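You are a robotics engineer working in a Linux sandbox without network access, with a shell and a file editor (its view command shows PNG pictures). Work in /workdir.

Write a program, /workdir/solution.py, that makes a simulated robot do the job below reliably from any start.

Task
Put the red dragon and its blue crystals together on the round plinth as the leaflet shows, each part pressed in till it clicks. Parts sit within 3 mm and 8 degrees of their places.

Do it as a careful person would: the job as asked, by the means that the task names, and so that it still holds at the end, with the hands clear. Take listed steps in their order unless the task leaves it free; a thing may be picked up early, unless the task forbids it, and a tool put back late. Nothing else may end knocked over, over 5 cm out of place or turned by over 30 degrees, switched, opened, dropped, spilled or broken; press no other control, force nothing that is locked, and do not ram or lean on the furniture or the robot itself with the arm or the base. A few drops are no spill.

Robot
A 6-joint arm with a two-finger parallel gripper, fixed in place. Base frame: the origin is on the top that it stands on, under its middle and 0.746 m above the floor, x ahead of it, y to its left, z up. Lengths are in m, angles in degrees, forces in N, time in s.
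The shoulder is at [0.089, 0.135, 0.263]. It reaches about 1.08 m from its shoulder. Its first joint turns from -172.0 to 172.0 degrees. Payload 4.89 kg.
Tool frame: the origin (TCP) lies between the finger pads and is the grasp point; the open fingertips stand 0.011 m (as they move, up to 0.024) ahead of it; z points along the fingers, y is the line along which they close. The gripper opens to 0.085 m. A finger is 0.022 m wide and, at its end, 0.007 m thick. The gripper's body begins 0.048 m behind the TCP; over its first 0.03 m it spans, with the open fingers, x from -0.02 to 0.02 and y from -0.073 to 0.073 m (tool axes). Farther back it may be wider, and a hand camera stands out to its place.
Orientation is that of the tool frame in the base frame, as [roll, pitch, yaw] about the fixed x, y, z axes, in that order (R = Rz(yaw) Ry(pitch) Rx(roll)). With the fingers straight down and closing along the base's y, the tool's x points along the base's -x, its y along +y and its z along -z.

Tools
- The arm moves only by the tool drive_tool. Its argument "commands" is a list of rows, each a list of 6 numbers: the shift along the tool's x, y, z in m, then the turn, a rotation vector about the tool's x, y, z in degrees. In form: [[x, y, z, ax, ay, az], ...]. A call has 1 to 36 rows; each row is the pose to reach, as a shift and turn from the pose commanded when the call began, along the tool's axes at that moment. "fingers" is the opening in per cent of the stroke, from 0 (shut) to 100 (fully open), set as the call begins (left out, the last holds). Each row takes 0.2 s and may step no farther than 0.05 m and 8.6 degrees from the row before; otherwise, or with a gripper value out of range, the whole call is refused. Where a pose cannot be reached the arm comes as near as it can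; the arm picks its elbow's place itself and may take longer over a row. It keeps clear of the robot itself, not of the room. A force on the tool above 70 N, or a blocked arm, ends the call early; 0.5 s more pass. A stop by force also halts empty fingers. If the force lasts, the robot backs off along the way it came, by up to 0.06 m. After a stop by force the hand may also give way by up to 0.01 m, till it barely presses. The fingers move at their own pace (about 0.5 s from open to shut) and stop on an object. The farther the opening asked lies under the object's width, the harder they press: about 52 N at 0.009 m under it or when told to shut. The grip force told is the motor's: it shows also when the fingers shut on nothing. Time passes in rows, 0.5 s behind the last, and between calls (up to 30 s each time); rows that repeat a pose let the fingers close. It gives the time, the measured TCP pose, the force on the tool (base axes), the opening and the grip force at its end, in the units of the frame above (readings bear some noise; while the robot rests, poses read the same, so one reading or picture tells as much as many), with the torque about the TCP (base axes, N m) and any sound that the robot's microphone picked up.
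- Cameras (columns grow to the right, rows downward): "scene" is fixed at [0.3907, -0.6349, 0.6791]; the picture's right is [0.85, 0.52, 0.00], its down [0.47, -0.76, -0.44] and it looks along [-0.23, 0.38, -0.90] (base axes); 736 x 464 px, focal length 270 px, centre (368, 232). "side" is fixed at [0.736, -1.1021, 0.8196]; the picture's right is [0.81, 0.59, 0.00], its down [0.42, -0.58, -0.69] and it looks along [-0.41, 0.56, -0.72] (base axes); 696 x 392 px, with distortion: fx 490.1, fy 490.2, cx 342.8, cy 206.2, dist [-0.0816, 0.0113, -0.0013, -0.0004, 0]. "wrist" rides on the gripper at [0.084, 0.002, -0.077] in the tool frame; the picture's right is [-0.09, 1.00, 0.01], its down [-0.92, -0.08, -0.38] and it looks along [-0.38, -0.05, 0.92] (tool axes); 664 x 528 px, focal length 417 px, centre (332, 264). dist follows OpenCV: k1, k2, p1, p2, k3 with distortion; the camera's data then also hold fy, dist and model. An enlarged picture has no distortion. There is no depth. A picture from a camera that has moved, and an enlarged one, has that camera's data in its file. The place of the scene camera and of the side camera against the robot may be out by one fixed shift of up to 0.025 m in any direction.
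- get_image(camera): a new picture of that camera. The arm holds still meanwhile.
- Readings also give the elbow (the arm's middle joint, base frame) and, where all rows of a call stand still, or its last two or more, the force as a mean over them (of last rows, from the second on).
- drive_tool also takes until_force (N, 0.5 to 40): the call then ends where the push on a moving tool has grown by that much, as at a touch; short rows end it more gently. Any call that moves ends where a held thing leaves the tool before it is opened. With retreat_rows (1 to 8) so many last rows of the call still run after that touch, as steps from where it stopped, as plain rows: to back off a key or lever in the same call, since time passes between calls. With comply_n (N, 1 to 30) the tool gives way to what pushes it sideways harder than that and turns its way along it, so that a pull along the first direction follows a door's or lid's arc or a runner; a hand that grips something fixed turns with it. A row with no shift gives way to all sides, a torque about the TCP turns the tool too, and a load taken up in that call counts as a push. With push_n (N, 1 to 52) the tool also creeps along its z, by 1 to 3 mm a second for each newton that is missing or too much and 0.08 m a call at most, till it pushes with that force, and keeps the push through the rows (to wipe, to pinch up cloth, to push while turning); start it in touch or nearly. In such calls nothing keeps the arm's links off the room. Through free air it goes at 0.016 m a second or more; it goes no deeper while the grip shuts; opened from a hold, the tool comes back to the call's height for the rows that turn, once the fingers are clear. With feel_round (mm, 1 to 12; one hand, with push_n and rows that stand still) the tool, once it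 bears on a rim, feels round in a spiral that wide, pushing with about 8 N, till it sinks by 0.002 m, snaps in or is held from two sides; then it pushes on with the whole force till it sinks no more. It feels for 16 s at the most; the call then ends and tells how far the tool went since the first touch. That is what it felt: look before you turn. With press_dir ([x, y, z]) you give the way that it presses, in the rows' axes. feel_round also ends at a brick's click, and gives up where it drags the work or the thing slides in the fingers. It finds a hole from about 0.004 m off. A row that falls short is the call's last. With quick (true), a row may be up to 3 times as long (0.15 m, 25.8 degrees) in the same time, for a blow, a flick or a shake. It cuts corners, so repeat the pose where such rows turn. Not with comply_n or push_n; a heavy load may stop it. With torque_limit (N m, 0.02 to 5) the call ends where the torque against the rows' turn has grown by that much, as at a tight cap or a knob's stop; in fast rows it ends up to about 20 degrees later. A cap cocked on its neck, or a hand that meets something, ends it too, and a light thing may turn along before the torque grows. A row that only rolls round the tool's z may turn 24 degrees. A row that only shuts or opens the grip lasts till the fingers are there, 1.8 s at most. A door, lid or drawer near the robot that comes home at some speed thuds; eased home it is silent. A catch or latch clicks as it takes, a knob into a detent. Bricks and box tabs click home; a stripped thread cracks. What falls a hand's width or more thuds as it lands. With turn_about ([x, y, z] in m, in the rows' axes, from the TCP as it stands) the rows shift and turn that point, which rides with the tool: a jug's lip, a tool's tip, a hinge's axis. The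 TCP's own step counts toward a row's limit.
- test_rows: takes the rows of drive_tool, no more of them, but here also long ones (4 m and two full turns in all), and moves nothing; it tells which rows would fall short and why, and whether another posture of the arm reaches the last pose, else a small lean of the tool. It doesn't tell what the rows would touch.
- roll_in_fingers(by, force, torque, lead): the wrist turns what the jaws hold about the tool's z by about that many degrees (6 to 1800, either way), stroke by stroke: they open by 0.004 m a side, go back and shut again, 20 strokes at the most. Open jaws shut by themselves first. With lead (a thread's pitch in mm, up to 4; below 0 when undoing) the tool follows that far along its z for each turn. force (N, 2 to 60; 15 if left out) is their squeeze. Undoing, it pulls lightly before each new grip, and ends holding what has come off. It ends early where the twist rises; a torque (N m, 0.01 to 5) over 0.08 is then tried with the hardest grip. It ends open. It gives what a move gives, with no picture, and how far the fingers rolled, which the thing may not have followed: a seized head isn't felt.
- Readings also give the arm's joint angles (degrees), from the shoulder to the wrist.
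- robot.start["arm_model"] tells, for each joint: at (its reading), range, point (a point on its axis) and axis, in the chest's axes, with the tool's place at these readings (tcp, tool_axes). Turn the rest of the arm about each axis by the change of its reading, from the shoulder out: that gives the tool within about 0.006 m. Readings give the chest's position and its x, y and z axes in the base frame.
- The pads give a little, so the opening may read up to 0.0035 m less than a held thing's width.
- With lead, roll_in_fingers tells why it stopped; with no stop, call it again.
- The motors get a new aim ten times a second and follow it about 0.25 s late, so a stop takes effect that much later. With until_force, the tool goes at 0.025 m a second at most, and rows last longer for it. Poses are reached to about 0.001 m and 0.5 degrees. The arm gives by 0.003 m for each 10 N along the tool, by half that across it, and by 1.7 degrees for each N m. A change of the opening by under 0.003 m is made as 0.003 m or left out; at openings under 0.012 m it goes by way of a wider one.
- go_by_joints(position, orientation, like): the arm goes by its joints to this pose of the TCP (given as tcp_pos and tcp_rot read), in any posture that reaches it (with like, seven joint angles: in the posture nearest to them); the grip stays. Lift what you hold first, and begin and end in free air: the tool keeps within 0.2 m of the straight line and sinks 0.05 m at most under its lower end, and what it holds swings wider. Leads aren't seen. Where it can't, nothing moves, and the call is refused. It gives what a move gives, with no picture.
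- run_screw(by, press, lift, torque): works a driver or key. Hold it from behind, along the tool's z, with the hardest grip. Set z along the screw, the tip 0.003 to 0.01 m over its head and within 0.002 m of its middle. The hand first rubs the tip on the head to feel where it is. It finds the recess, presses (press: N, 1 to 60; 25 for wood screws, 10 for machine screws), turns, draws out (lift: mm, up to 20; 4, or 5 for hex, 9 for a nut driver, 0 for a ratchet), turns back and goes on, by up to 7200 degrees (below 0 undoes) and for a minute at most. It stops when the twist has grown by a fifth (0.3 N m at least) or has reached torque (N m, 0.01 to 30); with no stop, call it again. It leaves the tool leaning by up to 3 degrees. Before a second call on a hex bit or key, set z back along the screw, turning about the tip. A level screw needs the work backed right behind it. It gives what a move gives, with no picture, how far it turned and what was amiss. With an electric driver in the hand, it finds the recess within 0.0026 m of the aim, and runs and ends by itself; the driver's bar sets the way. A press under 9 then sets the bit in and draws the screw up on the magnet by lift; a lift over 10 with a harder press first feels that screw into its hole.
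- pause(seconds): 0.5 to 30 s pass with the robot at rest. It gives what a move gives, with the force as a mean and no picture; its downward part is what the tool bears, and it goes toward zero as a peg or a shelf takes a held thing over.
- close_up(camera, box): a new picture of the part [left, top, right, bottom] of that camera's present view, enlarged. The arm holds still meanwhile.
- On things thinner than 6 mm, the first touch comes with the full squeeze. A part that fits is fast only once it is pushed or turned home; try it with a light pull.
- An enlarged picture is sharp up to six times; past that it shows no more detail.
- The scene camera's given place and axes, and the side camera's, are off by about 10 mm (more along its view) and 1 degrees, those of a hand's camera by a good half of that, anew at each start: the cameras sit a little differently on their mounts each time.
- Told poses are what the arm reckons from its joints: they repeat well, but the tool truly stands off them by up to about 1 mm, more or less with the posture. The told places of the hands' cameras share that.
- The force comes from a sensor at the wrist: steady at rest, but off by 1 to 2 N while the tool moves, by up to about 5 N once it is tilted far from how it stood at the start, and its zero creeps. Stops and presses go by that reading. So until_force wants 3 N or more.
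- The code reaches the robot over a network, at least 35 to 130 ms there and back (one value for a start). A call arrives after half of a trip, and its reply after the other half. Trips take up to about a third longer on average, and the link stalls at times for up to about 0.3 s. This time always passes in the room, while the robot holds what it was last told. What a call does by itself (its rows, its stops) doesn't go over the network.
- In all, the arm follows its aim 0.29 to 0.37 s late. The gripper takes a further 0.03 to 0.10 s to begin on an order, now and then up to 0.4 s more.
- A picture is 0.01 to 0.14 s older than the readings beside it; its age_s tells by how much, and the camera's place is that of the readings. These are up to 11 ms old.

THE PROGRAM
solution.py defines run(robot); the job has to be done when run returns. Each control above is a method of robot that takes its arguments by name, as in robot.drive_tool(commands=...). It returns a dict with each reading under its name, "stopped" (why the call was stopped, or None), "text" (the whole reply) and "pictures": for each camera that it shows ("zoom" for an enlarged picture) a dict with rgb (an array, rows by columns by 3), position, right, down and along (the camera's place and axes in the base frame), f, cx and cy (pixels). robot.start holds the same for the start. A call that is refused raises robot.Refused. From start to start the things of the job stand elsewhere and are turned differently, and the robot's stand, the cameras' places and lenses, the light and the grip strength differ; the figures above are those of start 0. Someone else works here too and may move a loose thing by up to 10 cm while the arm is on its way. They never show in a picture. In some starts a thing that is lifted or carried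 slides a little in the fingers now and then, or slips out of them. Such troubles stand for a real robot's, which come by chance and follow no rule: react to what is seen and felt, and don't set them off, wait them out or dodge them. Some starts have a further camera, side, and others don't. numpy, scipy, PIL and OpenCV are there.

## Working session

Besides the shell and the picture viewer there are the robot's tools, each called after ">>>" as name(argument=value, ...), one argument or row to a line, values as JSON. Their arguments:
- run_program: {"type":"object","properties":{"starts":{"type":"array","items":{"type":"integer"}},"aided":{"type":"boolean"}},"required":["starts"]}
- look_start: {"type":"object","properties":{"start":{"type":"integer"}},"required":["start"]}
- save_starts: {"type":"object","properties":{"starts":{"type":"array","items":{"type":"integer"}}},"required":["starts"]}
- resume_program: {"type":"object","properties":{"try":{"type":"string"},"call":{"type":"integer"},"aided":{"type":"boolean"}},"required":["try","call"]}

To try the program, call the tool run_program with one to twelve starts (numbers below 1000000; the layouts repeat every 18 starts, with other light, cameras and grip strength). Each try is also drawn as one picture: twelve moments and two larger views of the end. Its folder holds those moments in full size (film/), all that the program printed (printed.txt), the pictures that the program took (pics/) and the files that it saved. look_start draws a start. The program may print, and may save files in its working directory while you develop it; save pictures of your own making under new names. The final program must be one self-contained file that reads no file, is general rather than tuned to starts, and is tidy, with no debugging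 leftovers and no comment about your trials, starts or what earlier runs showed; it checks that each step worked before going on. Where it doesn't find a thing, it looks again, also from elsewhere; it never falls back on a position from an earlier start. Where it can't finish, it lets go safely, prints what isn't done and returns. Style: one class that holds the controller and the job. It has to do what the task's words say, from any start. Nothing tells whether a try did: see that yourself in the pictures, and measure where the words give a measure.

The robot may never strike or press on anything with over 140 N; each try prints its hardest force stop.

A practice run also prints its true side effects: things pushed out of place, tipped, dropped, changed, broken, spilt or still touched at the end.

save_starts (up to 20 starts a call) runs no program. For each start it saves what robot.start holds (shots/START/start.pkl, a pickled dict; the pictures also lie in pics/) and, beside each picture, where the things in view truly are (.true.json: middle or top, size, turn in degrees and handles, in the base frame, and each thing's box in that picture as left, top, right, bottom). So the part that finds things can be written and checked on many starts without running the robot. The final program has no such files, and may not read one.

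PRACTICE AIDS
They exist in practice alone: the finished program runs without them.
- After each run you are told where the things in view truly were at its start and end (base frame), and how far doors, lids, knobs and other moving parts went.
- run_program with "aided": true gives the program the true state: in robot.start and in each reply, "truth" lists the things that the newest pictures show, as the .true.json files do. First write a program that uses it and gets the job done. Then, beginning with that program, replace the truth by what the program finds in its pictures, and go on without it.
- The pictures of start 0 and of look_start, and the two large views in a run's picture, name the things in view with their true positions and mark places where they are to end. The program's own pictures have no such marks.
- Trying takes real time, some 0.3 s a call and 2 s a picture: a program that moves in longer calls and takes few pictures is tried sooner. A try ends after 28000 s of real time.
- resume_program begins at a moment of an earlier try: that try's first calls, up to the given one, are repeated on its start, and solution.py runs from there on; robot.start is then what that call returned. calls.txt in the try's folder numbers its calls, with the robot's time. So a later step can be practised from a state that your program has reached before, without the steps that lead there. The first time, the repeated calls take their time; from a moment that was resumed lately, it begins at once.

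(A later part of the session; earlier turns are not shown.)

```bash
cd /workdir && sed -n 240,420p src/z_job.py
```

```text
            self.log("plinth", len(views), fit.share, fit.pose[:3, 3], fit.size, top, self.camera_error)  #DEV
            if fit.share > 0.62:
                self.poses["plinth"], self.scale, self.table = fit.pose, fit.size, fit.pose[2, 3]
                self.balance(views, wide, centre)
                return True
            centre = spot_plinth(self.look(), centre, 0.3).place
        return False

    def find_missing(self, views, near=None):
        """Look at every coloured lump that isn't accounted for, in ever more of the table, till no part is missing."""
        middle = moved(self.poses["leaflet"], [0, -0.33, 0])
        places = [moved(self.poses["leaflet"], [x, y, 0]) for y, row in ((-0.33, (-0.25, 0.25, 0, -0.5, 0.5)),
                                                                         (-0.05, (-0.4, 0.4))) for x in row]
        if near is not None:
            places = [near] + sorted(places, key=lambda place: length(place - near))
        for place in [None] * bool(views) + places:
            if place is not None:
                views = views[-6:] + self.wide_views(place, 2)
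            tried = []
            for blue in (False, True):
                while names := [name for name in self.missing() if (name == "crystal") == blue]:
                    lumps = [lump for lump in blobs(self.covered(views), middle, 0.7, blue)
                             if all(length(lump.centre - other) > 0.02 for other in tried)]
                    if not lumps or len(tried) > 9:
                        break
                    tried.append(lumps[0].centre)
                    self.identify(lumps[0], names, views)
            if not self.missing():
                return

    def wide_views(self, place, count):
        views = []
        for _ in islice(self.look_round(place, 0.05, 0.38, self.poses.keys() - {"stand", "leaflet"}), count):
            views.append(self.look())
        return views

    def identify(self, lump, names, wide):
        """Find out from close by which part a lump is and how it lies."""
        views = self.covered(self.views_of(lump.centre, np.clip(lump.radius + 0.035, 0.07, 0.11), 2))
        lumps = blobs(views + wide, np.r_[lump.centre[:2], self.table], 0.12, names == ["crystal"])
        if len(views) < 2 or not lumps:
            return
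        lump = max(lumps, key=lambda other: other.size / (0.02 + length(other.centre - lump.centre)) ** 2)

        def unlikeness(name):
            points = thinned(self.model(name).skin, 6 * MM)
            radius = np.percentile(length(points - points.mean(0)), 90)
            return (abs(np.log(len(points) / lump.size)) + 2 * abs(np.log(radius / lump.radius))
                    + ((name in WINGS) != (lump.top > self.table + 0.085)))

        fits = {}
        for name in sorted(names, key=unlikeness):
            if name in WINGS and not fits.keys() & WINGS and self.find_racked_wing(lump, views, wide):
                return
            fits[name] = search(views, shape_of(name, self.scale), lump.centre, 0.008)
            self.log("  try", name, fits[name].share, lump.centre, lump.size, lump.radius, lump.top)  #DEV
            if fits[name].share > 0.7 and (name not in WINGS or set(WINGS) & set(names) <= fits.keys()):
                break
        name = max(fits, key=lambda name: fits[name].share)
        if fits[name].share > SURE:
            self.poses[name] = fits[name].pose
            self.on_table.append(moved(fits[name].pose, shape_of(name, self.scale).middle))

    def find_racked_wing(self, lump, views, wide):
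        """A wing that stands upright, and the rack under it, which also tells the two wings apart."""
        fits = []
        for name, rack in zip(WINGS, RACKS):
            if name in self.missing() and lump.top > self.table + 0.07:
                fit = search(views, shape_of(name, self.scale), lump.centre, 0.012, freedom=(0, 0, 1), count=3,
                             turns=Rotation.from_rotvec(np.outer(np.linspace(0, 2 * np.pi, 400), UP)))
                under = fit_standing(views + wide, self.model(rack).mesh,
                                     level([*fit.pose[:2, 3], self.table], heading(fit.pose[:, 0])), 1,
                                     (8, 5, 3, 2, 1, 1), (2, 2, 0.5, 3, 0.01))
                fits.append(Record(share=fit.share + under.share, wing=fit.share, poses={name: fit.pose, rack: under.pose}))
                self.log("  try", name, fit.share, under.share, lump.centre, apart(fit.pose, under.pose))  #DEV
        if fits and best_of(fits).wing > SURE:
            self.poses.update(best_of(fits).poses)
            return True
        return False

    def seat_of(self, name):
        return self.poses["plinth"] @ shift(np.multiply(SEATS[name], self.scale * MM))

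    def dragon(self, middle):
        """The plinth with what is mounted on it, as one shape."""
        seats = [inverse(self.poses["plinth"]) @ self.seat_of(name) for name in self.mounted]
        return Record(mesh=joined([self.model(name).mesh for name in ["plinth"] + self.mounted], [np.eye(4)] + seats),
                      middle=moved(inverse(self.poses["plinth"]), middle))

    def set_plinth(self, T):
        self.poses["plinth"] = T
        self.poses.update({name: self.seat_of(name) for name in self.mounted})

    def find_plinth_again(self):
        names, centre = ["plinth"] + self.mounted, self.poses["plinth"][:3, 3] + 0.018 * UP
        for _ in range(3):
            spots = [spot_plinth(view, centre, 0.35) for view in self.wide_views(centre, 2)]
            centre = max(spots, key=lambda spot: spot.score).place if spots else centre
            self.set_plinth(pose(self.poses["plinth"][:3, :3], np.r_[centre[:2], self.table]))
            views = self.covered(self.views_of(centre, 0.115, 3, names), names)
            fit = fit_plinth(views, self.dragon(centre).mesh, self.poses["plinth"][:3, 3], (1,), 0.01)
            self.log("plinth again", fit.share, fit.pose[:3, 3])  #DEV
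            if fit.share > SURE:
                return self.set_plinth(fit.pose)
        raise Setback("the plinth wasn't found again")

    def check_around(self, place, but):
        """Make sure with a wide picture that the things around a place, but one, still are where they were."""
        for view in self.wide_views(place, 1):
            doubted = []
            for name in self.loose(but):
                shape, T = shape_of(name, self.scale), self.poses[name]
                heart = moved(T, shape.heart)
                if within(view, project(view, heart), 15):
                    votes = vote_map(self.covered([view], [name])[0], heart, shape.radius)
                    if vote([votes], shape, T[None, :3, :3], heart[None])[0] * MM ** 2 < -0.15 * shape.areas.min():
                        doubted.append(name)
            centre = self.poses["plinth"][:3, 3]
            if within(view, project(view, centre), 20):
                fit = refine(self.covered([view], ["plinth"] + self.mounted), self.dragon(centre), self.poses["plinth"],
                             (3, 2, 1), (1, 1, 0.5, 0.1, 0.1, 0.5))
                self.log("plinth check", fit.share, "doubted", doubted)  #DEV
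                if fit.share < 0.45:
                    self.find_plinth_again()
            for name in doubted:
                self.locate(name)

    def loose(self, but):
        return [name for name in SEATS if name in self.poses and name not in self.mounted + [but]]

    def locate(self, name):
        """Look closely at how a part lies now, and search if it isn't where it was; returns the views that show it."""
        shape = shape_of(name, self.scale)
        for _ in range(3):
            if name not in self.poses:
                self.find_missing([], self.last_seen.get(name))
            if name not in self.poses:
                break
            guess = self.poses[name]
            views = self.covered(self.views_of(moved(guess, shape.middle), shape.radius + 0.012, 2, [name]), [name])
            fit = refine(views, shape, guess)
            if fit.share < 0.68 and views:
                fit = best_of([fit, search(views, shape, moved(guess, shape.heart), 0.008)])
            self.log("locate", name, fit.share, np.round(apart(guess, fit.pose), 4), "up", fit.pose[2, :3].round(2))  #DEV
            if fit.share > SURE:
                self.poses[name] = fit.pose
                return views
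            self.last_seen[name] = self.poses.pop(name)[:3, 3]
        return []

    def in_seat(self, name, height):
        """Whether a part stands in its seat, less than a height from home."""
        error = inverse(self.seat_of(name)) @ self.poses[name]
        turned = min(length(turn_of(error @ turn(UP * yaw))) for yaw in range(0, 360, 90 if name == "crystal" else 360))
        return length(error[:2, 3]) < 2.8 * MM and abs(error[2, 3]) < height and turned < 7.5

    # ------------------------------------------------------------ planning

    def free_spots(self, room, radius):
        """Up to five spots of the table with room for a part."""
        # The table top is convex, so it lies under everything between the things that stand on it.
        feet = [moved(T, self.model(name).mesh.points) for name, T in self.poses.items() if name in ("leaflet",) + RACKS]
        sides = ConvexHull(np.vstack(feet + self.on_table + [self.poses["plinth"][:3, 3]])[:, :2]).equations
        spots = level_grid(np.r_[self.poses["plinth"][:2, 3], self.table], 0.5, 0.015).reshape(-1, 3)
        spots = spots[(spots[:, :2] @ sides[:, :2].T + sides[:, 2]).max(1) < -0.4 * radius]
        free = cKDTree(thinned(room.cloud.tree.data * [1, 1, 0], 4 * MM)[:, :2]).query(spots[:, :2])[0] - radius
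        for _ in range(5):
            if free.max() > 4 * MM:
                yield spots[free.argmax()]
                free[length(spots - spots[free.argmax()]) < 0.09] = 0

    def places_for(self, name, room):
        """Where a part can be put: its seat first, then free rack holes and free spots on the table."""
        bulk, shape, places = bulk_of(name, self.scale), shape_of(name, self.scale), []
        pegged = bulk[:, 2].min() < -MM

        def add(T, on, fee):
            depth = 0 if on == "table" else (10.5 if pegged else 6.8) * self.scale * MM
            places.append(Record(pose=T, on=on, depth=depth, fee=fee, left=fee + 5, goal=on == "plinth"))

        for yaw in range(0, 360, 90 if name == "crystal" else 360):
```

```bash
cd /workdir && cat src/d_* src/e_* src/i_*
```

```text
# ---------------------------------------------------------------- fitting a mesh's edges to pictures

def redness(rgb):
    return np.log((rgb[..., 0] + 10.0) / (rgb[..., 1] + 10.0))


def blueness(rgb):
    return np.log((rgb[..., 2] + 10.0) / (rgb[..., 0] + 10.0))


def sample(image, pixels):
    pixels = np.asarray(pixels, np.float32)
    return cv2.remap(image, pixels[..., 0], pixels[..., 1], cv2.INTER_LINEAR, borderMode=cv2.BORDER_REPLICATE)


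def visible_edges(view, mesh, T, most=700):
    """Points on the edges that the mesh shows in a view, with the outward normal in the picture."""
    shown, near = render(view, mesh, T)
    patch = np.where(shown < 0, -1, mesh.patches[shown])
    inner, outer = [], []
    for step in np.eye(2, dtype=int):
        jump = abs(np.roll(near, -step, (0, 1)) - near)
        jump -= np.roll(jump, step, (0, 1)) + np.roll(jump, -step, (0, 1))
        differs = (patch != np.roll(patch, -step, (0, 1))) | (jump > 4 * MM * near * near)
        at = np.argwhere(differs[6:-6, 6:-6]) + 6
        mine = (near[tuple(at.T)] >= near[tuple((at + step).T)])[:, None]
        inner.append(np.where(mine, at, at + step))
        outer.append(np.where(mine, at + step, at))
    inner, outer = np.concatenate(inner), np.concatenate(outer)
    chosen = np.random.default_rng(0).permutation(len(inner))[:2 * most]
    inner, outer = inner[chosen], outer[chosen]
    within, beyond, depth = patch[tuple(inner.T)], patch[tuple(outer.T)], 1 / near[tuple(inner.T)]
    window = np.argwhere(np.ones((7, 7))) - 3
    window = window[length(window) < 3.7]
    around = tuple((inner[:, None] + window).transpose(2, 0, 1))
    farther = near[around] < (1 / depth + near[tuple(outer.T)])[:, None] / 2
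    inside = (patch[around] == within[:, None]) & ~(farther & (within == beyond)[:, None])
    outside = (patch[around] == beyond[:, None]) & ~inside
    normal = (outside * 1.0 - inside) @ window
    colour = np.c_[mesh.colours[within], np.where(beyond < 0, NOTHING, mesh.colours[beyond])]
    keep = (length(normal) > 42) & ((unit(normal) * (outer - inner)).sum(1) > 0.7) & (colour != VAGUE).all(1)
    keep &= ~(view.cover[around] * (depth[:, None] - 2 * MM) > 1).any(1)
    points = view.pose[:3, 3] + rays(view, (inner + outer)[:, ::-1] / 2) * depth[:, None]
    faces = np.c_[shown[tuple(inner.T)], shown[tuple(outer.T)]]
    return Record(points=moved(np.linalg.inv(T), points)[keep], normals=unit(normal)[keep, ::-1], colours=colour[keep],
                  faces=faces[keep], pixel=np.median(np.r_[depth, 0.3]) / view.f)


def match_edges(view, edges, pixels, reach):
    """Where the picture has each edge, searched along its normal, and how sure that is (0 to 1)."""
    half = int(reach) + 5
    steps = np.arange(-half, half + 1)
    line = pixels[:, None] + edges.normals[:, None] * steps[:, None]
    along = (edges.normals[:, ::-1] * [1, -1])[:, None]
    profile = sum(sample(view.rgb, line + along * k) for k in (-1.5, 0, 1.5)) / 3
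    slope = length(ndimage.gaussian_filter1d(profile, 1.0, 1, order=1))

    def fall(feature):
        return -5 * ndimage.gaussian_filter1d(feature, 2.0, 1, order=1)

    score = slope / (slope + 5)
    for colour, feature in ((RED, redness(profile) / 0.2), (BLUE, blueness(profile) / 0.3),
                            (HOLE, -np.log(profile.sum(2) + 20) / 0.1)):
        side = (edges.colours == colour) @ [1, -1]
        if colour == RED:
            side = side * ~np.isin(edges.colours, (SKIN, HOLE)).any(1)
        score *= np.where(side[:, None] == 0, 1, np.clip(fall(feature) * side[:, None], 0.03, 1))
    peak = (slope >= np.roll(slope, 1, 1)) & (slope > np.roll(slope, -1, 1)) & (abs(steps) <= reach + 1)
    best = (score * peak / (1 + (steps / reach) ** 2)).argmax(1).clip(1, 2 * half - 1)
    row = np.arange(len(best))
    a, b, c = (slope[row, best + k] for k in (-1, 0, 1))
    offset = steps[best] + np.clip(0.5 * (c - a) / np.maximum(2 * b - a - c, 1e-6), -1, 1)
    return pixels + edges.normals * offset[:, None], np.clip((score * peak)[row, best] * 2.2 - 0.3, 0, 1)


def fit_edges(views, mesh, placed, doubt, reaches):
    """Refine the unknowns x of placed(x, k), the mesh's transform into the axes of view k.

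    doubt holds each unknown's standard deviation about zero, reaches the search widths in mm.
    Returns x, its covariance and, for each view, the share of edges that are where they should be."""
    x, prior = np.zeros(len(doubt)), np.diag(1.0 / np.square(doubt))
    for stage, reach in enumerate(reaches):
        if stage % 2 == 0:
            edges = [visible_edges(view, mesh, view.pose @ placed(x, k)) for k, view in enumerate(views)]
        terms = []
        for k, (view, edge) in enumerate(zip(views, edges)):
            if len(edge.points) < 20:
                continue
            pixels = np.array([to_pixels(view, moved(placed(x + d, k), edge.points))
                               for d in np.eye(len(x) + 1, len(x), -1) * 1e-3])
            width = max(2.5, reach * MM / edge.pixel)
            found, sure = match_edges(view, edge, pixels[0], width)
            terms.append((((pixels[1:] - pixels[0]) * edge.normals).sum(2).T / 1e-3,
                          ((found - pixels[0]) * edge.normals).sum(1), sure, np.full(len(sure), width),
                          np.full(len(sure), max(1.0, 0.3 * MM / edge.pixel))))
        if not terms:
            return x, np.diag(np.square(doubt)), 0.0
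        slopes, misses, sure, width, close = map(np.concatenate, zip(*terms))
        step = np.zeros(len(x))
        for softness in (0.6, 0.4, 0.25, 0.25):
            weight = 0.1 * sure / (1 + ((misses - slopes @ step) / (softness * width)) ** 2) / close ** 2
            normal = slopes.T @ (slopes * weight[:, None]) + prior
            step = np.linalg.solve(normal, slopes.T @ (weight * misses) - prior @ x)
        x = x + step
    return x, np.linalg.inv(normal), np.mean((sure > 0.15) & (abs(misses - slopes @ step) < close))


def refine(views, shape, T, reaches=(3, 2, 1.2, 0.8, 0.5), doubt=(10, 10, 10, 20, 20, 20)):
    """The pose near T at which a shape's edges fit the views best."""
    cameras = [inverse(view.pose) for view in views]
    x, covariance, share = fit_edges(
        views, shape.mesh,
        lambda x, k: shift(np.r_[x[6 + 2 * k:][:2], 0] * MM) @ cameras[k] @ nudged(T, x, shape.middle),
        np.r_[doubt, np.repeat([view.doubt for view in views], 2)], reaches)
    return Record(pose=nudged(T, x, shape.middle), share=share, doubt=np.sqrt(covariance.diagonal()[:6]))
# ---------------------------------------------------------------- finding a part by its colours

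SIGHTS = directions(240)


def soft(x):
    return np.clip(0.5 + 0.5 * x, 0, 1)


def colour_maps(view):
    """How red, how blue and how pale each pixel is, against the picture's usual colour."""
    rgb = cv2.GaussianBlur(view.rgb, (0, 0), 0.7)
    yellow = np.log((rgb[..., 1] + 10) / (rgb[..., 2] + 10))
    red = redness(rgb) - 0.25 * yellow
    tint = np.hypot(redness(rgb), yellow)
    usual = np.clip(np.percentile(red[::4, ::4], 40), 0.15, 0.4)
    pale = soft((0.7 * np.clip(np.median(tint[::4, ::4]), 0.3, 0.6) - tint) / 0.08) * soft((rgb[..., 1] - 60) / 20)
    blue = soft((blueness(rgb) - 0.35) / 0.12)
    return soft((red - usual - 0.3) / 0.1), blue, pale * (1 - blue)


def evidence(view):
    """For each colour of the models, how much each pixel speaks for or against it."""
    red, blue, pale = colour_maps(view)
    votes = np.zeros((VAGUE + 1,) + red.shape, np.float32)
    votes[RED], votes[BLUE], votes[SKIN] = 2 * red - 1, 2 * blue - 1, 0.7 * red - 0.2
    votes[GREY] = votes[IVORY] = 0.4 * pale - 0.2 - 0.8 * (red + blue)
    votes[YELLOW] = 0.2 - 0.8 * red - 0.5 * pale
    return votes


@cache
def shape_of(name, scale):
    """A part's mesh, with points that stand for what shows of it from each of SIGHTS."""
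    mesh = mesh_of(SOLIDS[name], scale)
    middle = (mesh.points.min(0) + mesh.points.max(0)) / 2
    radius = length(mesh.points - middle).max()
    points, colours, areas = [], [], []
    for sight in SIGHTS:
        right = unit(np.cross(sight, UP))
        view = Record(pose=pose(np.c_[right, np.cross(sight, right), sight], middle - 0.3 * sight),
                      f=31 * 0.3 / radius, centre=np.array([32, 32]), rgb=np.empty((65, 65)))
        shown, near = render(view, mesh, np.eye(4))
        at = np.argwhere(shown >= 0)
        areas.append(len(at) * (radius / 31) ** 2)
        at = at[np.sort(np.arange(160) * 0.618034 % 1 * len(at)).astype(int)]
        points.append(view.pose[:3, 3] + rays(view, at[:, ::-1]) / near[tuple(at.T)][:, None])
        colours.append(mesh.colours[mesh.patches[shown[tuple(at.T)]]])
    points, colours = np.array(points), np.array(colours)
    heart = points[np.isin(colours, (RED, BLUE, SKIN))].mean(0)
    return Record(mesh=mesh, middle=middle, radius=radius, heart=heart, points=(points - heart).astype(np.float32),
                  colours=colours, areas=np.array(areas))


def vote_map(view, centre, radius):
    """A view's evidence around a place, at about 0.7 mm a pixel, sharp and blurred."""
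    seen = moved(inverse(view.pose), centre)
    votes = evidence(view)
    votes *= np.where(view.cover > 0, np.where(votes > 0, 0, view.cover * seen[2] < 1), 1)
    gain = min(1.0, max(seen[2], 0.05) / view.f / (0.7 * MM))
    sharp = np.pad([cv2.resize(v, None, fx=gain, fy=gain, interpolation=cv2.INTER_AREA) for v in votes],
                   ((0, 0), (1, 1), (1, 1)))
    blur = 0.08 * radius * view.f * gain / max(seen[2], 0.05)
    blurred = np.pad([cv2.GaussianBlur(v[1:-1, 1:-1], (0, 0), blur) for v in sharp], ((0, 0), (1, 1), (1, 1)))
    return Record(pose=view.pose, f=view.f * gain, centre=(view.centre + 0.5) * gain + 0.5, depth=seen[2],
                  votes=(blurred, sharp))


def vote(maps, shape, axes, hearts, sharp=True):
    """For many poses, the area that agrees with the pictures less the area that doesn't, in mm^2."""
    total = 0
    for view in maps:
        turned = (view.pose[:3, :3].T @ axes).astype(np.float32)
        seen = moved(inverse(view.pose), hearts).astype(np.float32)
        sight = (np.einsum("nij,ni->nj", turned, seen) @ SIGHTS.T).argmax(1)
        pixels = to_pixels(view, shape.points[sight] @ turned.transpose(0, 2, 1) + seen[:, None])
        votes = view.votes[sharp]
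        u, v = (np.clip(pixels[..., k] + 0.5, 0, votes.shape[2 - k] - 1).astype(int) for k in (0, 1))
        total = total + votes[shape.colours[sight], v, u].mean(1) * shape.areas[sight] * (view.depth / seen[:, 2]) ** 2
    return total / len(maps) / MM ** 2


def guesses(maps, shape, centre, scatter, turns=None, freedom=(1, 1, 1), count=10):
    """The best distinct poses of a shape around a place, found by random climbs from many turns."""
    rng = np.random.default_rng(1)
    turns = Rotation.random(1200, rng) if turns is None else turns
    hearts = centre + rng.normal(size=(len(turns), 3)) * scatter
    for keep, rounds, stride, sharp in ((1200, 7, 1.0, False), (300, 25, 0.6, False), (80, 50, 0.25, True)):
        score = vote(maps, shape, turns.as_matrix(), hearts, sharp)
        best = np.argsort(-score)[:keep]
        turns, hearts, score = turns[best], hearts[best], score[best]
        for _ in range(rounds):
            step = rng.normal(size=(2, len(score), 3)) * rng.random((2, len(score), 1)) * stride
            tried = Rotation.from_rotvec(step[0] * freedom * 0.3) * turns, hearts + step[1] * 0.15 * shape.radius
            new = vote(maps, shape, tried[0].as_matrix(), tried[1], sharp)
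            new[length(tried[1] - centre) > 3 * scatter + 0.4 * shape.radius] = -np.inf
            better = (new > score)[:, None]
            turns = Rotation.from_quat(np.where(better, tried[0].as_quat(), turns.as_quat()))
            hearts, score = np.where(better, tried[1], hearts), np.maximum(new, score)
    found = []
    for k in np.argsort(-score):
        T = pose(turns[k].as_matrix(), hearts[k]) @ shift(-shape.heart)
        if len(found) < count and all(apart(T, other.pose)[1] > 20 for other in found):
            found.append(Record(pose=T, score=score[k]))
    return found


def search(views, shape, centre, scatter, **limits):
    """The pose of a shape near a place, with no guess of how it is turned."""
    maps = [vote_map(view, centre, shape.radius) for view in views]
    best = None
    for guess in guesses(maps, shape, centre, scatter, **limits):
        fit = refine(views, shape, guess.pose, (3, 2, 2, 1.2, 0.8, 0.5))
        if best is None or fit.share > best.share:
            best = fit
        if best.share > 0.8:
            break
    return best
# ---------------------------------------------------------------- grasps and regrasps

OPEN = 0.085
PLAY = 8 * MM
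STAND_OFF = 0.035


def round_holds(a, b, width, cost, firm=False):
    """Holds from all sides on the middle of a round limb that runs from a to b."""
    along = unit(np.subtract(b, a))
    across = unit([1, 0, 0] - along * along[0])
    return [(np.add(a, b) / 2, moved(turn(along * k), across), width, cost, firm) for k in range(0, 180, 20)]


# Where a part can be held: middle, closing line, width (mm), cost, and whether the hold can press it home.
PEG_HOLDS = [((0, 0, -5.5), axis, 7.5, 2, False) for axis in ((1, 0, 0), (0, 1, 0))]
HOLDS = {
    "crystal": [((0, 0, z), axis, 21, cost, True) for axis in ((1, 0, 0), (0, 1, 0)) for z, cost in ((10, 0), (15, 1))]
               + round_holds((0, 0, 37), (0, 0, 45), 10.5, 3) + [((0, 0, 25), (0, 0, 1), 50, 5, False)],
    "body": [((0, -2.1, 63), (1, 0, 0), 46.5, 0, True)] + [hold for x in BOTH for hold in (
        ((16 * x, -2.1, 67), (0, 1, 0), 16, 1, False), ((17 * x, -2.1, 35.7), (0, 0, 1), 71.4, 1, False),
        ((24 * x, 39, 4.7), (0, 0, 1), 9.5, 4, False))],
    "tail": round_holds((0, 0, 2), (0, 1, 12), 20.5, 0, True) + round_holds((0.5, 9, 20), (1, 21, 23.3), 16.4, 0.5)
            + round_holds((1, 21, 23.3), (3.5, 35.6, 23.1), 14.6, 0.5)
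            + round_holds((3, 35.6, 23), (9, 49.1, 23.4), 12.6, 1)
            + round_holds((9.2, 49.7, 23), (21.4, 62.4, 29.2), 10.4, 1.5)
            + round_holds((22.5, 63, 29.5), (36, 67.5, 45), 8, 2.5) + PEG_HOLDS,
    "neck": [((0, -8.3, 38), (1, 0, 0), 19.5, 0, True), ((0, -8.3, 38), (0, 1, 0), 19.5, 0.5, True),
             ((0, -4, 21), (1, 0, 0), 21.3, 0.5, True), ((0, -4.6, 23), (0, 1, 0.3), 20.3, 1, True),
             ((0, -2, 18), (0, 0, 1), 56.7, 3, False)]
            + round_holds((0, -3, 18), (0, -6, 28), 21, 4) + PEG_HOLDS,
    "head": [((0, -3.5, 14), (1, 0, 0), 25, 0, True), ((0, -18, 14), (0, 1, -0.1), 58.3, 2, False)]
            + round_holds((0, -22, 16), (0, -40, 14.2), 14, 2) + PEG_HOLDS
            + [hold for x in BOTH for hold in round_holds((8.5 * x, 8, 25), (10.4 * x, 16, 32.7), 5.2, 4)],
}
for wing, x in zip(WINGS, (-1, 1)):
    HOLDS[wing] = [((4.5 * x, 0.8, 39), (0, 1, 0), 12.3, 0, True), ((10 * x, 0, 62), (0, 1, 0), 12.3, 2, False),
                   ((0, 0, 4), (1, 0, 0), 16, 2, False)] + PEG_HOLDS

# Which way is up, in a part's axes, when it rests on a table.
RESTS = {
    "crystal": [(0, 0, 1), (1, 0, 0), (-1, 0, 0), (0, 1, 0), (0, -1, 0)],
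    "body": [(0, 0, 1), (0.99, 0, -0.15), (-0.99, 0, -0.15)],
    "tail": [(0.96, -0.26, 0.1), (0.77, -0.1, -0.62)],
    "neck": [(0.99, -0.08, -0.09), (-0.99, -0.08, -0.09), (0, -0.96, -0.29)],
    "head": [(0.94, 0.19, 0.27), (-0.94, 0.19, 0.27), (0.97, 0.18, -0.15), (-0.97, 0.18, -0.15)],
    **{wing: [(0.08 * x, -1, -0.04), (-0.16 * x, 0.99, 0)] for wing, x in zip(WINGS, (-1, 1))},
}


@cache
def bulk_of(name, scale):
    """Points on a part, without its small trimmings."""
    solids = [solid for solid in SOLIDS[name]
              if solid[1] != YELLOW and not (solid[1] == IVORY and len(solid[3]) == 2)]
    return surface(mesh_of(solids, scale), 1.5 * MM)


@cache
def grasps_of(name, scale):
    """Every way to hold a part: the tool's pose in the part's axes, the width, the cost and the hold's number."""
    cloud, found = cloud_of(bulk_of(name, scale), 1.5 * MM), []
    on_pad = [(depth, 0) for depth in (2, 4.5, 6.5, 9, 13)] + [
        (depth, aside * side) for depth, aside in ((2, 8), (3, 4), (5, 6), (7, 4), (10, 7)) for side in BOTH]
    roll, depth, aside = np.array([(np.radians(roll), *place) for roll in range(0, 360, 15) for place in on_pad]).T
    for number, (middle, axis, width, cost, firm) in enumerate(HOLDS[name]):
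        y, width = unit(axis), width * scale * MM
        down = unit(np.cross(y, np.cross(y, [1e-3, 0, 1])))
        z = np.outer(np.cos(roll), down) + np.outer(np.sin(roll), np.cross(y, down))
        T = np.tile(np.eye(4), (len(z), 1, 1))
        T[:, :3, :3] = np.stack([np.cross(y, z), y + 0 * z, z], -1)
        T[:, :3, 3] = (np.multiply(middle, scale) + T[:, :3, 0] * aside[:, None] + z * depth[:, None]) * MM
        T[:, :3, 3] -= z * fingertip(width)
        keep = np.arange(len(T))
        for gap, back, least in ((width, 0, -1.6), (width + PLAY, 0.01, 1), (width + PLAY, 0.025, 1)):
            keep = keep[distance_to(cloud, carried(T[keep] @ shift(-back * UP), hand_balls(gap)), 2 * MM) > least * MM]
        cost = cost + 6 * np.exp(-(np.minimum(depth, 11 - abs(aside)) / 5.5) ** 2) + 0.04 * abs(aside)
        found += [(T[k] * [side, side, 1, 1], width, cost[k], firm, number) for k in keep for side in BOTH]
    return Record(**dict(zip(("pose", "width", "cost", "firm", "hold"), map(np.array, zip(*found)))))


def hold_costs(room, place, grips, widths, thorough):
    """How awkward it is to hold a part at a place in each way; only thorough costs regard what stands around."""
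    T = place @ grips
    slack = joint_room(joints_at(T))
    cost = np.where(slack > 1, (angle(T[:, :3, 2], -UP) / 60) ** 3 + 2 * np.exp(-abs(slack) / 8), np.inf)
    cost[T[:, 2, 2] > 0.1] = np.inf
    for width in np.unique(widths):
        some = np.flatnonzero((widths == width) & (cost < np.inf))
        balls = hand_balls(width + PLAY) + [0, 0, fingertip(width) - fingertip(width + PLAY), 0]
        clear = (T[some, 2, :3] @ balls[:, :3].T - balls[:, 3]).min(1) + T[some, 2, 3] - room.table
        for rise, back in ((0, 0), (0, STAND_OFF), (0.025, 0), (0, 0.015), (0.012, 0)) if thorough else ():
            free = clear > MM
            beside = shift(rise * UP) @ T[some[free]] @ shift(-back * UP)
            clear[free] = np.minimum(clear[free], clearance(room, beside, balls, 8 * MM))
        cost[some] += np.where(clear > MM, 2 * np.exp((1 - np.clip(clear / MM, 1, 8)) / 2), np.inf)
    return cost


def plan_moves(room, grasps, start, places, fit_to_end, doubts):
    """Find the cheapest chain of grasps and places that takes a part from its start to a place that is a goal.

    Returns each first grasp's total cost, and notes at each place the cost that is left from there."""
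    first = hold_costs(room, start, grasps.pose, grasps.width, True) + grasps.cost + doubts
    goals, fees = np.flatnonzero([place.goal for place in places]), np.array([place.fee for place in places])
    if np.isinf(first).all() or not len(goals):
        return first + np.inf
    costs = np.array([hold_costs(room, place.pose, grasps.pose, grasps.width, False) for place in places], np.float32)
    checked = set()
    while True:
        ending = costs[goals] + fees[goals, None]
        holding, target = np.where(fit_to_end, ending.min(0), np.inf), goals[ending.argmin(0)]
        done = np.ones(len(target), bool)
        for _ in range(5):
            taking = costs + (holding + grasps.cost + 3).astype(np.float32)
            left = taking.min(1) + fees
            putting = costs + left[:, None].astype(np.float32)
            better = putting.min(0) < holding
            holding, target = np.minimum(holding, putting.min(0)), np.where(better, putting.argmin(0), target)
            done &= ~better
        chain = [(first + holding).argmin()]
        while len(chain) < 6 and not done[chain[-1]]:
            chain.append(taking[target[chain[-1]]].argmin())
        unchecked = set(target[chain]) - checked
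        if not unchecked or np.isinf(first + holding).all():
            plan_moves.chain, plan_moves.checked = target[chain], len(checked)  #DEV
            for place, cost in zip(places, left):
                place.left = cost
            return first + holding
        for k in unchecked:
            costs[k] = hold_costs(room, places[k].pose, grasps.pose, grasps.width, True)
        checked |= unchecked
```

```bash
cd /workdir && cat src/g_* src/h_* src/j_*
```

```text
# ---------------------------------------------------------------- the arm and the hand

SHOULDER = np.array([0.06, 0.0, 0.263])
UPPER_ARM, FOREARM, WRIST_ASIDE, WRIST_LINK, HAND = 0.425, 0.392, 0.134, 0.1, 0.2419


def joints_at(T):
    """Joint angles for tool poses, with the elbow up; NaN where the arm doesn't reach."""
    wrist = T[..., :3, 3] - HAND * T[..., :3, 2] - SHOULDER
    with np.errstate(invalid="ignore"):
        pan = np.arctan2(wrist[..., 1], wrist[..., 0]) - np.arcsin(WRIST_ASIDE / length(wrist[..., :2]))
        out = np.stack([np.cos(pan), np.sin(pan), 0 * pan], -1)
        aside = np.cross(UP, out)
        link = unit(np.cross(T[..., :3, 2], aside))
        wrist = wrist - WRIST_LINK * link
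        far, high = (wrist * out).sum(-1), wrist[..., 2]
        elbow = np.arccos((far ** 2 + high ** 2 - UPPER_ARM ** 2 - FOREARM ** 2) / (2 * UPPER_ARM * FOREARM))
    lift = np.arctan2(far, high) - np.arctan2(FOREARM * np.sin(elbow), UPPER_ARM + FOREARM * np.cos(elbow))
    return np.degrees(np.stack([
        pan, lift, elbow, lift + elbow + np.arctan2(link[..., 2], (link * out).sum(-1)),
        np.radians(angle(T[..., :3, 2], aside)),
        np.arctan2((link * T[..., :3, 1]).sum(-1), -(link * T[..., :3, 0]).sum(-1))], -1))


def joint_room(joints):
    """Degrees left before a joint ends or the arm meets itself or its stand's pole; negative beyond that."""
    pan, lift, elbow, pitch, swing, roll = np.moveaxis(joints, -1, 0)
    pole = (complex(*POLE) * MM - complex(*SHOULDER[:2])) * np.exp(-1j * np.radians(pan))
    bend = UPPER_ARM * np.sin(np.radians(lift))
    wrist = bend + FOREARM * np.sin(np.radians(lift + elbow))
    to_pole = np.min([abs(pole - bend) - 0.098, abs(pole - wrist + 0.04j) - 0.095,
                      abs(pole - np.clip(pole.real, bend, wrist)) - 0.087], 0)
    return np.nan_to_num(np.min([
        np.degrees(to_pole / abs(pole)), pan + 135, 118 - pan, lift + 12, 100 - lift, elbow - 14, 157 - elbow,
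        pitch + 20, 260 - pitch, swing - 24, 141 - swing, np.maximum(108 - swing, 103 - abs(pitch - 120)),
        171 - abs(roll)], 0), nan=-90)


def arm_at(joints):
    """Tool poses for joint angles, and the corners of the arm from the shoulder to the flange."""
    pan, lift, elbow, pitch, swing, roll = np.radians(np.moveaxis(joints, -1, 0))[..., None]
    out = np.concatenate([np.cos(pan), np.sin(pan), 0 * pan], -1)
    aside = np.cross(UP, out)
    link = out * np.cos(pitch - lift - elbow) + UP * np.sin(pitch - lift - elbow)
    z = aside * np.cos(swing) + np.cross(aside, link) * np.sin(swing)
    y = link * np.sin(roll) - np.cross(z, link) * np.cos(roll)
    bend = SHOULDER + UPPER_ARM * (out * np.sin(lift) + UP * np.cos(lift))
    wrist = bend + FOREARM * (out * np.sin(lift + elbow) + UP * np.cos(lift + elbow))
    middle = wrist + WRIST_ASIDE * aside + WRIST_LINK * link
    T = np.zeros(pan.shape[:-1] + (4, 4)) + np.eye(4)
    T[..., :3, :] = np.stack([np.cross(y, z), y, z, middle + HAND * z], -1)
    return T, np.stack([SHOULDER + WRIST_ASIDE * aside, bend + WRIST_ASIDE * aside, bend, wrist,
                        wrist + WRIST_ASIDE * aside, middle, middle + 0.07 * z], -2)


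def fingertip(gap):
    """How far the fingertips stand ahead of the TCP at an opening."""
    return np.sqrt(0.0575 ** 2 - (gap / 2 - 0.0057) ** 2) - 0.033


def hand_solids(gap):
    """Pads, finger links, palm, camera and the box opposite it, with x as the line along which the fingers close."""
    x, z = gap / 2 / MM, fingertip(gap) / MM
    far = np.hypot(x - 5.1, z + 32.5)
    swing = np.arctan2(z + 32.5, x - 5.1) - np.arccos((far ** 2 + 31.8 ** 2 - 48 ** 2) / (2 * far * 31.8))
    knee = [30.6 + 31.8 * np.cos(swing), 0, -88 + 31.8 * np.sin(swing)]
    return [("block", BLACK, BOTH, [[x + 3.75, 0, z - 37.5, 3.75, 11], [x + 3.75, 0, z, 3.75, 11]]),
            ("block", BLACK, BOTH, [[x + 22, 0, z - 56, 8, 7.5], [x + 13, 0, z - 45, 12, 7.5],
                                    [x + 9, 0, z - 32, 5, 7.5], [x + 8, 0, z - 6, 3.5, 7.5]]),
            ("bar", BLACK, BOTH, [[13.2, 0, -77.5, 6, 19.5], [x * 1.08 + 7, 0, z - 40.5, 5.5, 19.5]]),
            ("bar", BLACK, BOTH, [knee + [8, 13.5], [x + 24.5, 0, z - 47, 6, 13.5]]),
            ("bar", BLACK, BOTH, [[30.6, 0, -83.5, 7, 7], knee + [7, 13]]),
            ("block", BLACK, ONE, [[0, 0, -100, 42, 30], [0, 0, -78, 40, 20], [0, 0, -63, 20, 16]]),
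            ("disc", BLACK, ONE, [[0, 0, -190, 44], [0, 0, -140, 40], [0, 0, -90, 38]]),
            ("bar", BLACK, ONE, [[0, -101, -126, 16, 16], [0, -83, -80, 16, 16]]),
            ("bar", BLACK, ONE, [[0, -35, -138, 10, 7], [0, -88, -108, 10, 7]]),
            ("block", BLACK, ONE, [[0, 46, -135, 22, 15], [0, 46, -88, 22, 15]])]


def hand_mesh(gap, pieces=slice(None)):
    mesh = mesh_of(hand_solids(gap)[pieces])
    mesh.points = moved(turn(90 * UP), mesh.points)
    return mesh
# ---------------------------------------------------------------- keeping clear of things

def thinned(points, step):
    return points[np.unique(np.floor(points / step) @ [1, 1e4, 1e8], return_index=True)[1]]


def surface(mesh, step):
    """Points all over a mesh, about a step apart."""
    corners = mesh.points[mesh.faces]
    areas = length(np.cross(corners[:, 1] - corners[:, 0], corners[:, 2] - corners[:, 0])) / 2
    face = spread(np.ceil(2 * areas / step ** 2))[0]
    shares = np.random.default_rng(2).dirichlet((0.7, 0.7, 0.7), len(face))
    return thinned(np.r_[mesh.points, np.einsum("nk,nkd->nd", shares, corners[face])], step)


@cache
def model_of(name, scale):
    mesh = mesh_of(SOLIDS[name], scale)
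    return Record(mesh=mesh, skin=surface(mesh, {"stand": 12, "leaflet": 5}.get(name, 2) * MM))


@cache
def hand_balls(gap):
    """Balls (x, y, z, radius) that fill the hand at an opening."""
    x, z = gap / 2 / MM, fingertip(gap) / MM
    rim = [(y, z - 1) for y in range(-10, 11, 5)] + [(y, z - back) for y in (-10, 10) for back in (6, 12, 20, 30)]
    balls = [[side * (x + out), y, ahead, 1] for side in BOTH for out in (1, 6.5) for y, ahead in rim]
    counts = (5, 4), (6, 2), (5, 4), (4, 2), (3, 2), (2, 3), (4, 1), (3, 1), (5, 1), (3, 2)
    for piece, ((kind, _, sides, rows), (along, across)) in enumerate(zip(hand_solids(gap), counts)):
        stations = (np.arange(along) + 0.5) / along * (len(rows) - 1)
        for row in np.array([np.interp(stations, range(len(rows)), column) for column in np.transpose(rows)]).T:
            radius = min(row[3:])
            balls += [[side * (row[0] + k * (row[3] - radius)), row[1] + k * (row[-1] - radius), row[2],
                       radius * (1.25 if piece > 2 and kind != "disc" else 1)]
                      for side in sides for k in np.linspace(-1, 1, across)]
    return np.array(balls)[:, [1, 0, 2, 3]] * [-MM, MM, MM, MM]


def arm_balls(joints):
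    corners = arm_at(joints)[1]
    aside, link = unit(corners[:, 4] - corners[:, 3]), unit(corners[:, 5] - corners[:, 4])
    centres = [corners[:, int(k)] * (1 - k % 1) + corners[:, int(k) + 1] * (k % 1)
               for k in (0.6, 0.8, 1, 1.5, 2, 2.2, 2.4, 2.6, 2.8, 3, 3.5, 4, 4.5, 5, 5.8)]
    centres = np.stack(centres + [corners[:, 3] - 0.02 * aside, corners[:, 4] - 0.02 * link], 1)
    return np.concatenate([centres, np.full_like(centres[..., :1], 0.068)], -1)


def cloud_of(points, step):
    """Points, with a search tree for exact distances to them and a grid of rough ones."""
    cells = np.round((points - points.min(0)) / step).astype(int)
    empty = np.ones(cells.max(0) + 1, bool)
    empty[tuple(cells.T)] = False
    return Record(tree=cKDTree(points, balanced_tree=False), corner=points.min(0), step=step,
                  rough=ndimage.distance_transform_edt(empty, step).astype(np.float32))


@lru_cache(3)
def cloud_around(things):
    return cloud_of(np.concatenate([moved(np.reshape(T, (4, 4)), model_of(name, scale).skin)
                                    for name, scale, T in things]), 0.01)


def distance_to(cloud, balls, most):
    """For each set of balls, how far it is from a cloud, up to most."""
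    at = (balls[..., :3] - cloud.corner) / cloud.step
    cells = (at + 0.5).astype(int).clip(0, np.array(cloud.rough.shape) - 1)
    at -= cells
    far = np.sqrt(cloud.rough[cells[..., 0], cells[..., 1], cells[..., 2]] ** 2
                  + np.einsum("...i,...i", at, at) * cloud.step ** 2) - balls[..., 3]
    slack, least = 1.4 * cloud.step, far.min(1, keepdims=True)
    close = (far < np.minimum(most, least + slack) + slack) & (least > -slack)
    far[close] = cloud.tree.query(balls[close, :3])[0] - balls[close, 3]
    return np.minimum(far.min(1), most)


def carried(T, balls):
    centres = balls[..., :3] @ T[:, :3, :3].transpose(0, 2, 1) + T[:, None, :3, 3]
    return np.concatenate([centres, balls[..., 3:] + 0 * centres[..., :1]], -1)


def clearance(room, T, balls, most=0.015, floor=0.0):
    """For tool poses, how far the arm and the balls that ride with the tool are from everything; -1 out of reach."""
    joints, clear = joints_at(T), np.full(len(T), -1.0)
    reached = joint_room(joints) > 0
    balls = np.concatenate([carried(T, balls)[reached], arm_balls(joints[reached])], 1)
    above = (balls[..., 2] - balls[..., 3]).min(1) - room.table - (floor + 0 * clear)[reached]
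    before = ((room.wall[:3, 3] - balls[..., :3]) @ room.wall[:3, 1] - balls[..., 3]).min(1)
    clear[reached] = np.min([above, before, distance_to(room.cloud, balls, most)], 0)
    return clear


def straight(A, B, step):
    """Tool poses from just after A to B."""
    distance, turned = apart(A, B)
    count = int(max(distance / step, turned / 7)) + 1
    return [shift((B[:3, 3] - A[:3, 3]) * k) @ A @ turn(turn_of(inverse(A) @ B) * k)
            for k in np.arange(1, count + 1) / count]


def sweep(A, B):
    """Close tool poses from A to B: the TCP goes straight and the hand turns as evenly moving joints would turn it."""
    a, b = joints_at(A), joints_at(B)
    turns = Rotation.from_matrix(arm_at(np.linspace(a, b, 21))[0][:, :3, :3])
    count = int(max(apart(A, B)[0] / 0.013, np.degrees((turns[1:] * turns[:-1].inv()).magnitude().max()) * 8)) + 2
    T = arm_at(np.linspace(a, b, count))[0]
    T[:, :3, 3] = np.linspace(A[:3, 3], B[:3, 3], count)
    return T


def route(room, start, goal, balls):
    """Sweeps that lead clear of everything from start to goal, or None."""
    ends, rng = np.array([start, goal]), np.random.default_rng(3)
    if np.isnan(joints_at(ends)).any():
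        return None
    at_ends = clearance(room, ends, balls)
    at_ends -= 0.3 * abs(at_ends) + 0.5 * MM

    def free(T):
        away = T[:, None, :3, 3] - ends[:, :3, 3]
        turned = length((T[:, None, :3, :3] - ends[:, :3, :3]).reshape(-1, 2, 9))
        needed = np.minimum((at_ends + 0.1 * np.maximum(length(away) - 0.04, 0) + 0.01 * turned).min(1), 0.012)
        floor = np.clip(2 * (length(away[..., :2]).min(1) - 0.04), 0, room.floor)
        return clearance(room, T, balls, floor=floor) >= needed

    stops = [shift(UP * rise) @ T @ shift(-UP * back) for T in (start, goal) for back in (0, 0.04, 0.08)
             for rise in (0, 0.03, 0.06, 0.1, 0.15, 0.2, 0.3) if rise or back]
    direct = sweep(start, goal)
    for share, size in zip(rng.uniform(-0.4, 1.4, 90).clip(0, 1), rng.random(90)):
        T = direct[round(share * (len(direct) - 1))]
        stops.append(shift((rng.normal(size=3) * 0.1 + 0.25 * UP * rng.random()) * size) @ T
                     @ turn(rng.normal(size=3) * 20 * size * (0 < share < 1)))
    stops, inward = np.array(stops), room.wall[:3, 1]
    over_table = stops[:, :3, 3] @ inward > min(room.edge, *ends[:, :3, 3] @ inward) - 0.005
    stops = np.r_[ends, stops[over_table & free(stops) & (joint_room(joints_at(stops)) > 0)]]
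    joints = joints_at(stops)
    costs = length(stops[:, None, :3, 3] - stops[:, :3, 3]) + length(joints[:, None] - joints) * MM + 0.04
    tested, nearness = {}, np.exp(-costs / 0.2)
    while len(tested) < 400:
        before = dijkstra(costs, indices=1, return_predecessors=True)[1]
        if before[0] < 0:
            break
        a, sweeps = 0, []
        while a != 1:
            b = before[a]
            if (a, b) not in tested:
                T = tested[a, b] = sweep(stops[a], stops[b])
                if not (free(T[::5]).all() and free(T).all() and abs(np.diff(joints_at(T), axis=0)).max() < 12):
                    costs[a, b] = costs[b, a] = 0
                    # Sweeps between stops near these two are likely to be blocked as well.
                    alike = np.outer(nearness[a], nearness[b])
                    costs += 0.05 * (alike + alike.T) * (costs > 0)
                    break
            sweeps.append(tested[a, b])
            a = b
        else:
            return sweeps
    return None
# ---------------------------------------------------------------- finding things in wide pictures

def view_of(picture):
    U, _, V = np.linalg.svd(np.stack([picture["right"], picture["down"], picture["along"]], 1))
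    told, rgb = pose(U @ V, picture["position"]), picture["rgb"].astype(np.float32)
    return Record(rgb=rgb, told=told, pose=told, f=picture["f"], centre=np.array([picture["cx"], picture["cy"]]) - 0.5,
                  cover=np.zeros(rgb.shape[:2], np.float32), doubt=0.3)


def spot_plinth(view, centre, half):
    """The place that looks most like a colourless disc of the plinth's size on the warm-coloured top."""
    step = 4 * MM
    grid = level_grid(centre, half, step)
    pixels = project(view, grid)
    seen = within(view, pixels) & (sample(view.cover, pixels) == 0)
    warmth = np.where(seen, -cv2.blur(blueness(sample(view.rgb, pixels)), (3, 3)), np.nan)
    around = np.radians(np.arange(0, 360, 20))
    inner, rim, outer = (np.array([np.roll(warmth, np.round(k * radius / step).astype(int), (0, 1))
                                   for k in np.c_[np.cos(around), np.sin(around)]]) for radius in (0.05, 0.072, 0.102))
    contrast = np.nan_to_num(outer - np.maximum(rim, (inner + rim) / 2)).clip(-0.2, 0.4)
    score = cv2.blur(np.sort(contrast, 0)[2:12].mean(0), (5, 5))
    return Record(place=grid[np.unravel_index(score.argmax(), score.shape)], score=score.max())


def fit_standing(views, mesh, T, size, reaches, doubt):
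    """Refine place, heading and size (doubt in mm, degrees and per cent) of a thing that stands level."""
    cameras = [inverse(view.pose) for view in views]

    def placed(x, k):
        sized = np.diag([size * (1 + x[4] / 100)] * 3 + [1])
        return shift(np.r_[x[5 + 2 * k:][:2], 0] * MM) @ cameras[k] @ T @ level(x[:3] * MM, x[3]) @ sized

    x, _, share = fit_edges(views, mesh, placed, np.r_[doubt, np.repeat([view.doubt for view in views], 2)], reaches)
    return Record(pose=T @ level(x[:3] * MM, x[3]), size=size * (1 + x[4] / 100), share=share)


def best_of(fits):
    return max(fits, key=lambda fit: fit.share)


def fit_plinth(views, mesh, foot, sizes, size_doubt):
    """The plinth's pose and size, from a rough place."""
    doubt = (10, 10, 0.1, 15, size_doubt)
    fit = best_of(fit_standing(views[:2], mesh, level(foot, yaw), size, (12, 8, 5, 3), doubt)
                  for yaw in range(0, 360, 24) for size in sizes)
    fit = best_of(fit_standing(views[:2], mesh, fit.pose @ turn(UP * yaw), fit.size, (5, 3, 2, 1), doubt)
                  for yaw in range(0, 360, 90))
    return best_of(fit_standing(views, mesh, shift(UP * rise * MM) @ fit.pose, fit.size, (2, 1.5, 1, 0.6, 0.6),
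                                (5, 5, 1, 5, size_doubt)) for rise in (0, -2, 2))


def fit_leaflet(views, mesh, plinth):
    """The pose and size of the big pale card that leans back behind the plinth."""
    maps = []
    for view in views:
        rgb = cv2.blur(view.rgb, (3, 3))
        pale = soft((0.2 - np.hypot(redness(rgb), blueness(rgb) + 0.08)) / 0.05) * soft((rgb[..., 1] - 85) / 20)
        ink = cv2.morphologyEx(rgb[..., 1], cv2.MORPH_BLACKHAT, np.ones((21, 21))) > 0.5 * rgb[..., 1]
        paper = cv2.morphologyEx(pale, cv2.MORPH_CLOSE, np.ones((21, 21)))
        maps.append(np.pad((pale + paper - 1 + 2 * paper * ink) * (view.cover == 0), 1))
    across, up = (grid.ravel() for grid in np.meshgrid(np.linspace(-1.25, 1.25, 26), np.linspace(-0.25, 0.95, 13)))
    half, deep, high = mesh.points.max(0)
    points = np.c_[across * half, (2 * up - 1) * deep, np.maximum(up, 0) * high]
    weights = np.where((abs(across) < 1) & (up > 0), 1, -0.5 * (up < 0.4))

    def score(x):
        turns = Rotation.from_rotvec(x[:, 2:] * UP).as_matrix()
        places = points @ turns.transpose(0, 2, 1) + (x * [1, 1, 0] + plinth)[:, None]
        return sum(sample(votes.astype(np.float32), project(view, places) + 1) @ weights
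                   for view, votes in zip(views, maps))

    rng = np.random.default_rng(4)
    yaw, aside, behind = rng.uniform((-np.pi, -0.35, 0.15), (np.pi, 0.35, 0.6), (4000, 3)).T
    x = np.c_[aside * np.cos(yaw) - behind * np.sin(yaw), aside * np.sin(yaw) + behind * np.cos(yaw), yaw]
    for stride in (1, 0.7, 0.5, 0.3, 0.2, 0.1, 0):
        x = x[np.argsort(-score(x))[:20]]
        x = np.r_[x, np.repeat(x, 20, 0) + rng.normal(size=(400, 3)) * [0.04, 0.04, 0.15] * stride]
    return best_of(fit_standing(views, mesh, level(x[0] * [1, 1, 0] + plinth, np.degrees(x[0, 2])), size,
                                (25, 15, 10, 6, 4, 3), (20, 20, 2, 5, 5)) for size in (0.95, 1.05))


def blobs(views, centre, half, blue=False):
    """Lumps of space that are red (or blue) in all the views that show them, the largest first."""
    step = 6 * MM
    space = level_grid(centre, half, step) + UP * np.arange(0.5 * step, 0.15, step)[:, None, None, None]
    shape, space = space.shape[:3], space.reshape(-1, space.shape[2], 3).astype(np.float32)
    hits, seen = np.zeros((2,) + space.shape[:2], np.float32)
    for view in views:
        rgb = cv2.blur(view.rgb, (3, 3))
        tint = blueness(rgb) if blue else redness(rgb)
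        usual = cv2.morphologyEx(cv2.blur(tint, (5, 5)), cv2.MORPH_OPEN, np.ones((int(view.f / 4),) * 2))
        mask = (tint > np.maximum(usual + 0.35, 0.3 if blue else 0.6)) & (view.cover == 0)
        local = moved(inverse(view.pose).astype(np.float32), space)
        pixels = to_pixels(view, local)
        shown = within(view, pixels) & (sample(view.cover, pixels) == 0)
        hits += shown * sample(cv2.dilate(mask.astype(np.float32), np.ones((5, 5))), pixels)
        seen += shown
    labels, count = ndimage.label(((hits > 1.7) & (hits > 0.78 * seen)).reshape(shape), np.ones((3, 3, 3)))
    at = labels.ravel() > 0
    space, labels = space.reshape(-1, 3)[at], labels.ravel()[at]
    lumps = [space[labels == k + 1].astype(float) for k in range(count)]
    return [Record(centre=lump.mean(0), top=lump[:, 2].max(), size=len(lump),
                   radius=np.percentile(length(lump - lump.mean(0)), 95))
            for lump in sorted(lumps, key=len, reverse=True) if len(lump) >= 12]
```

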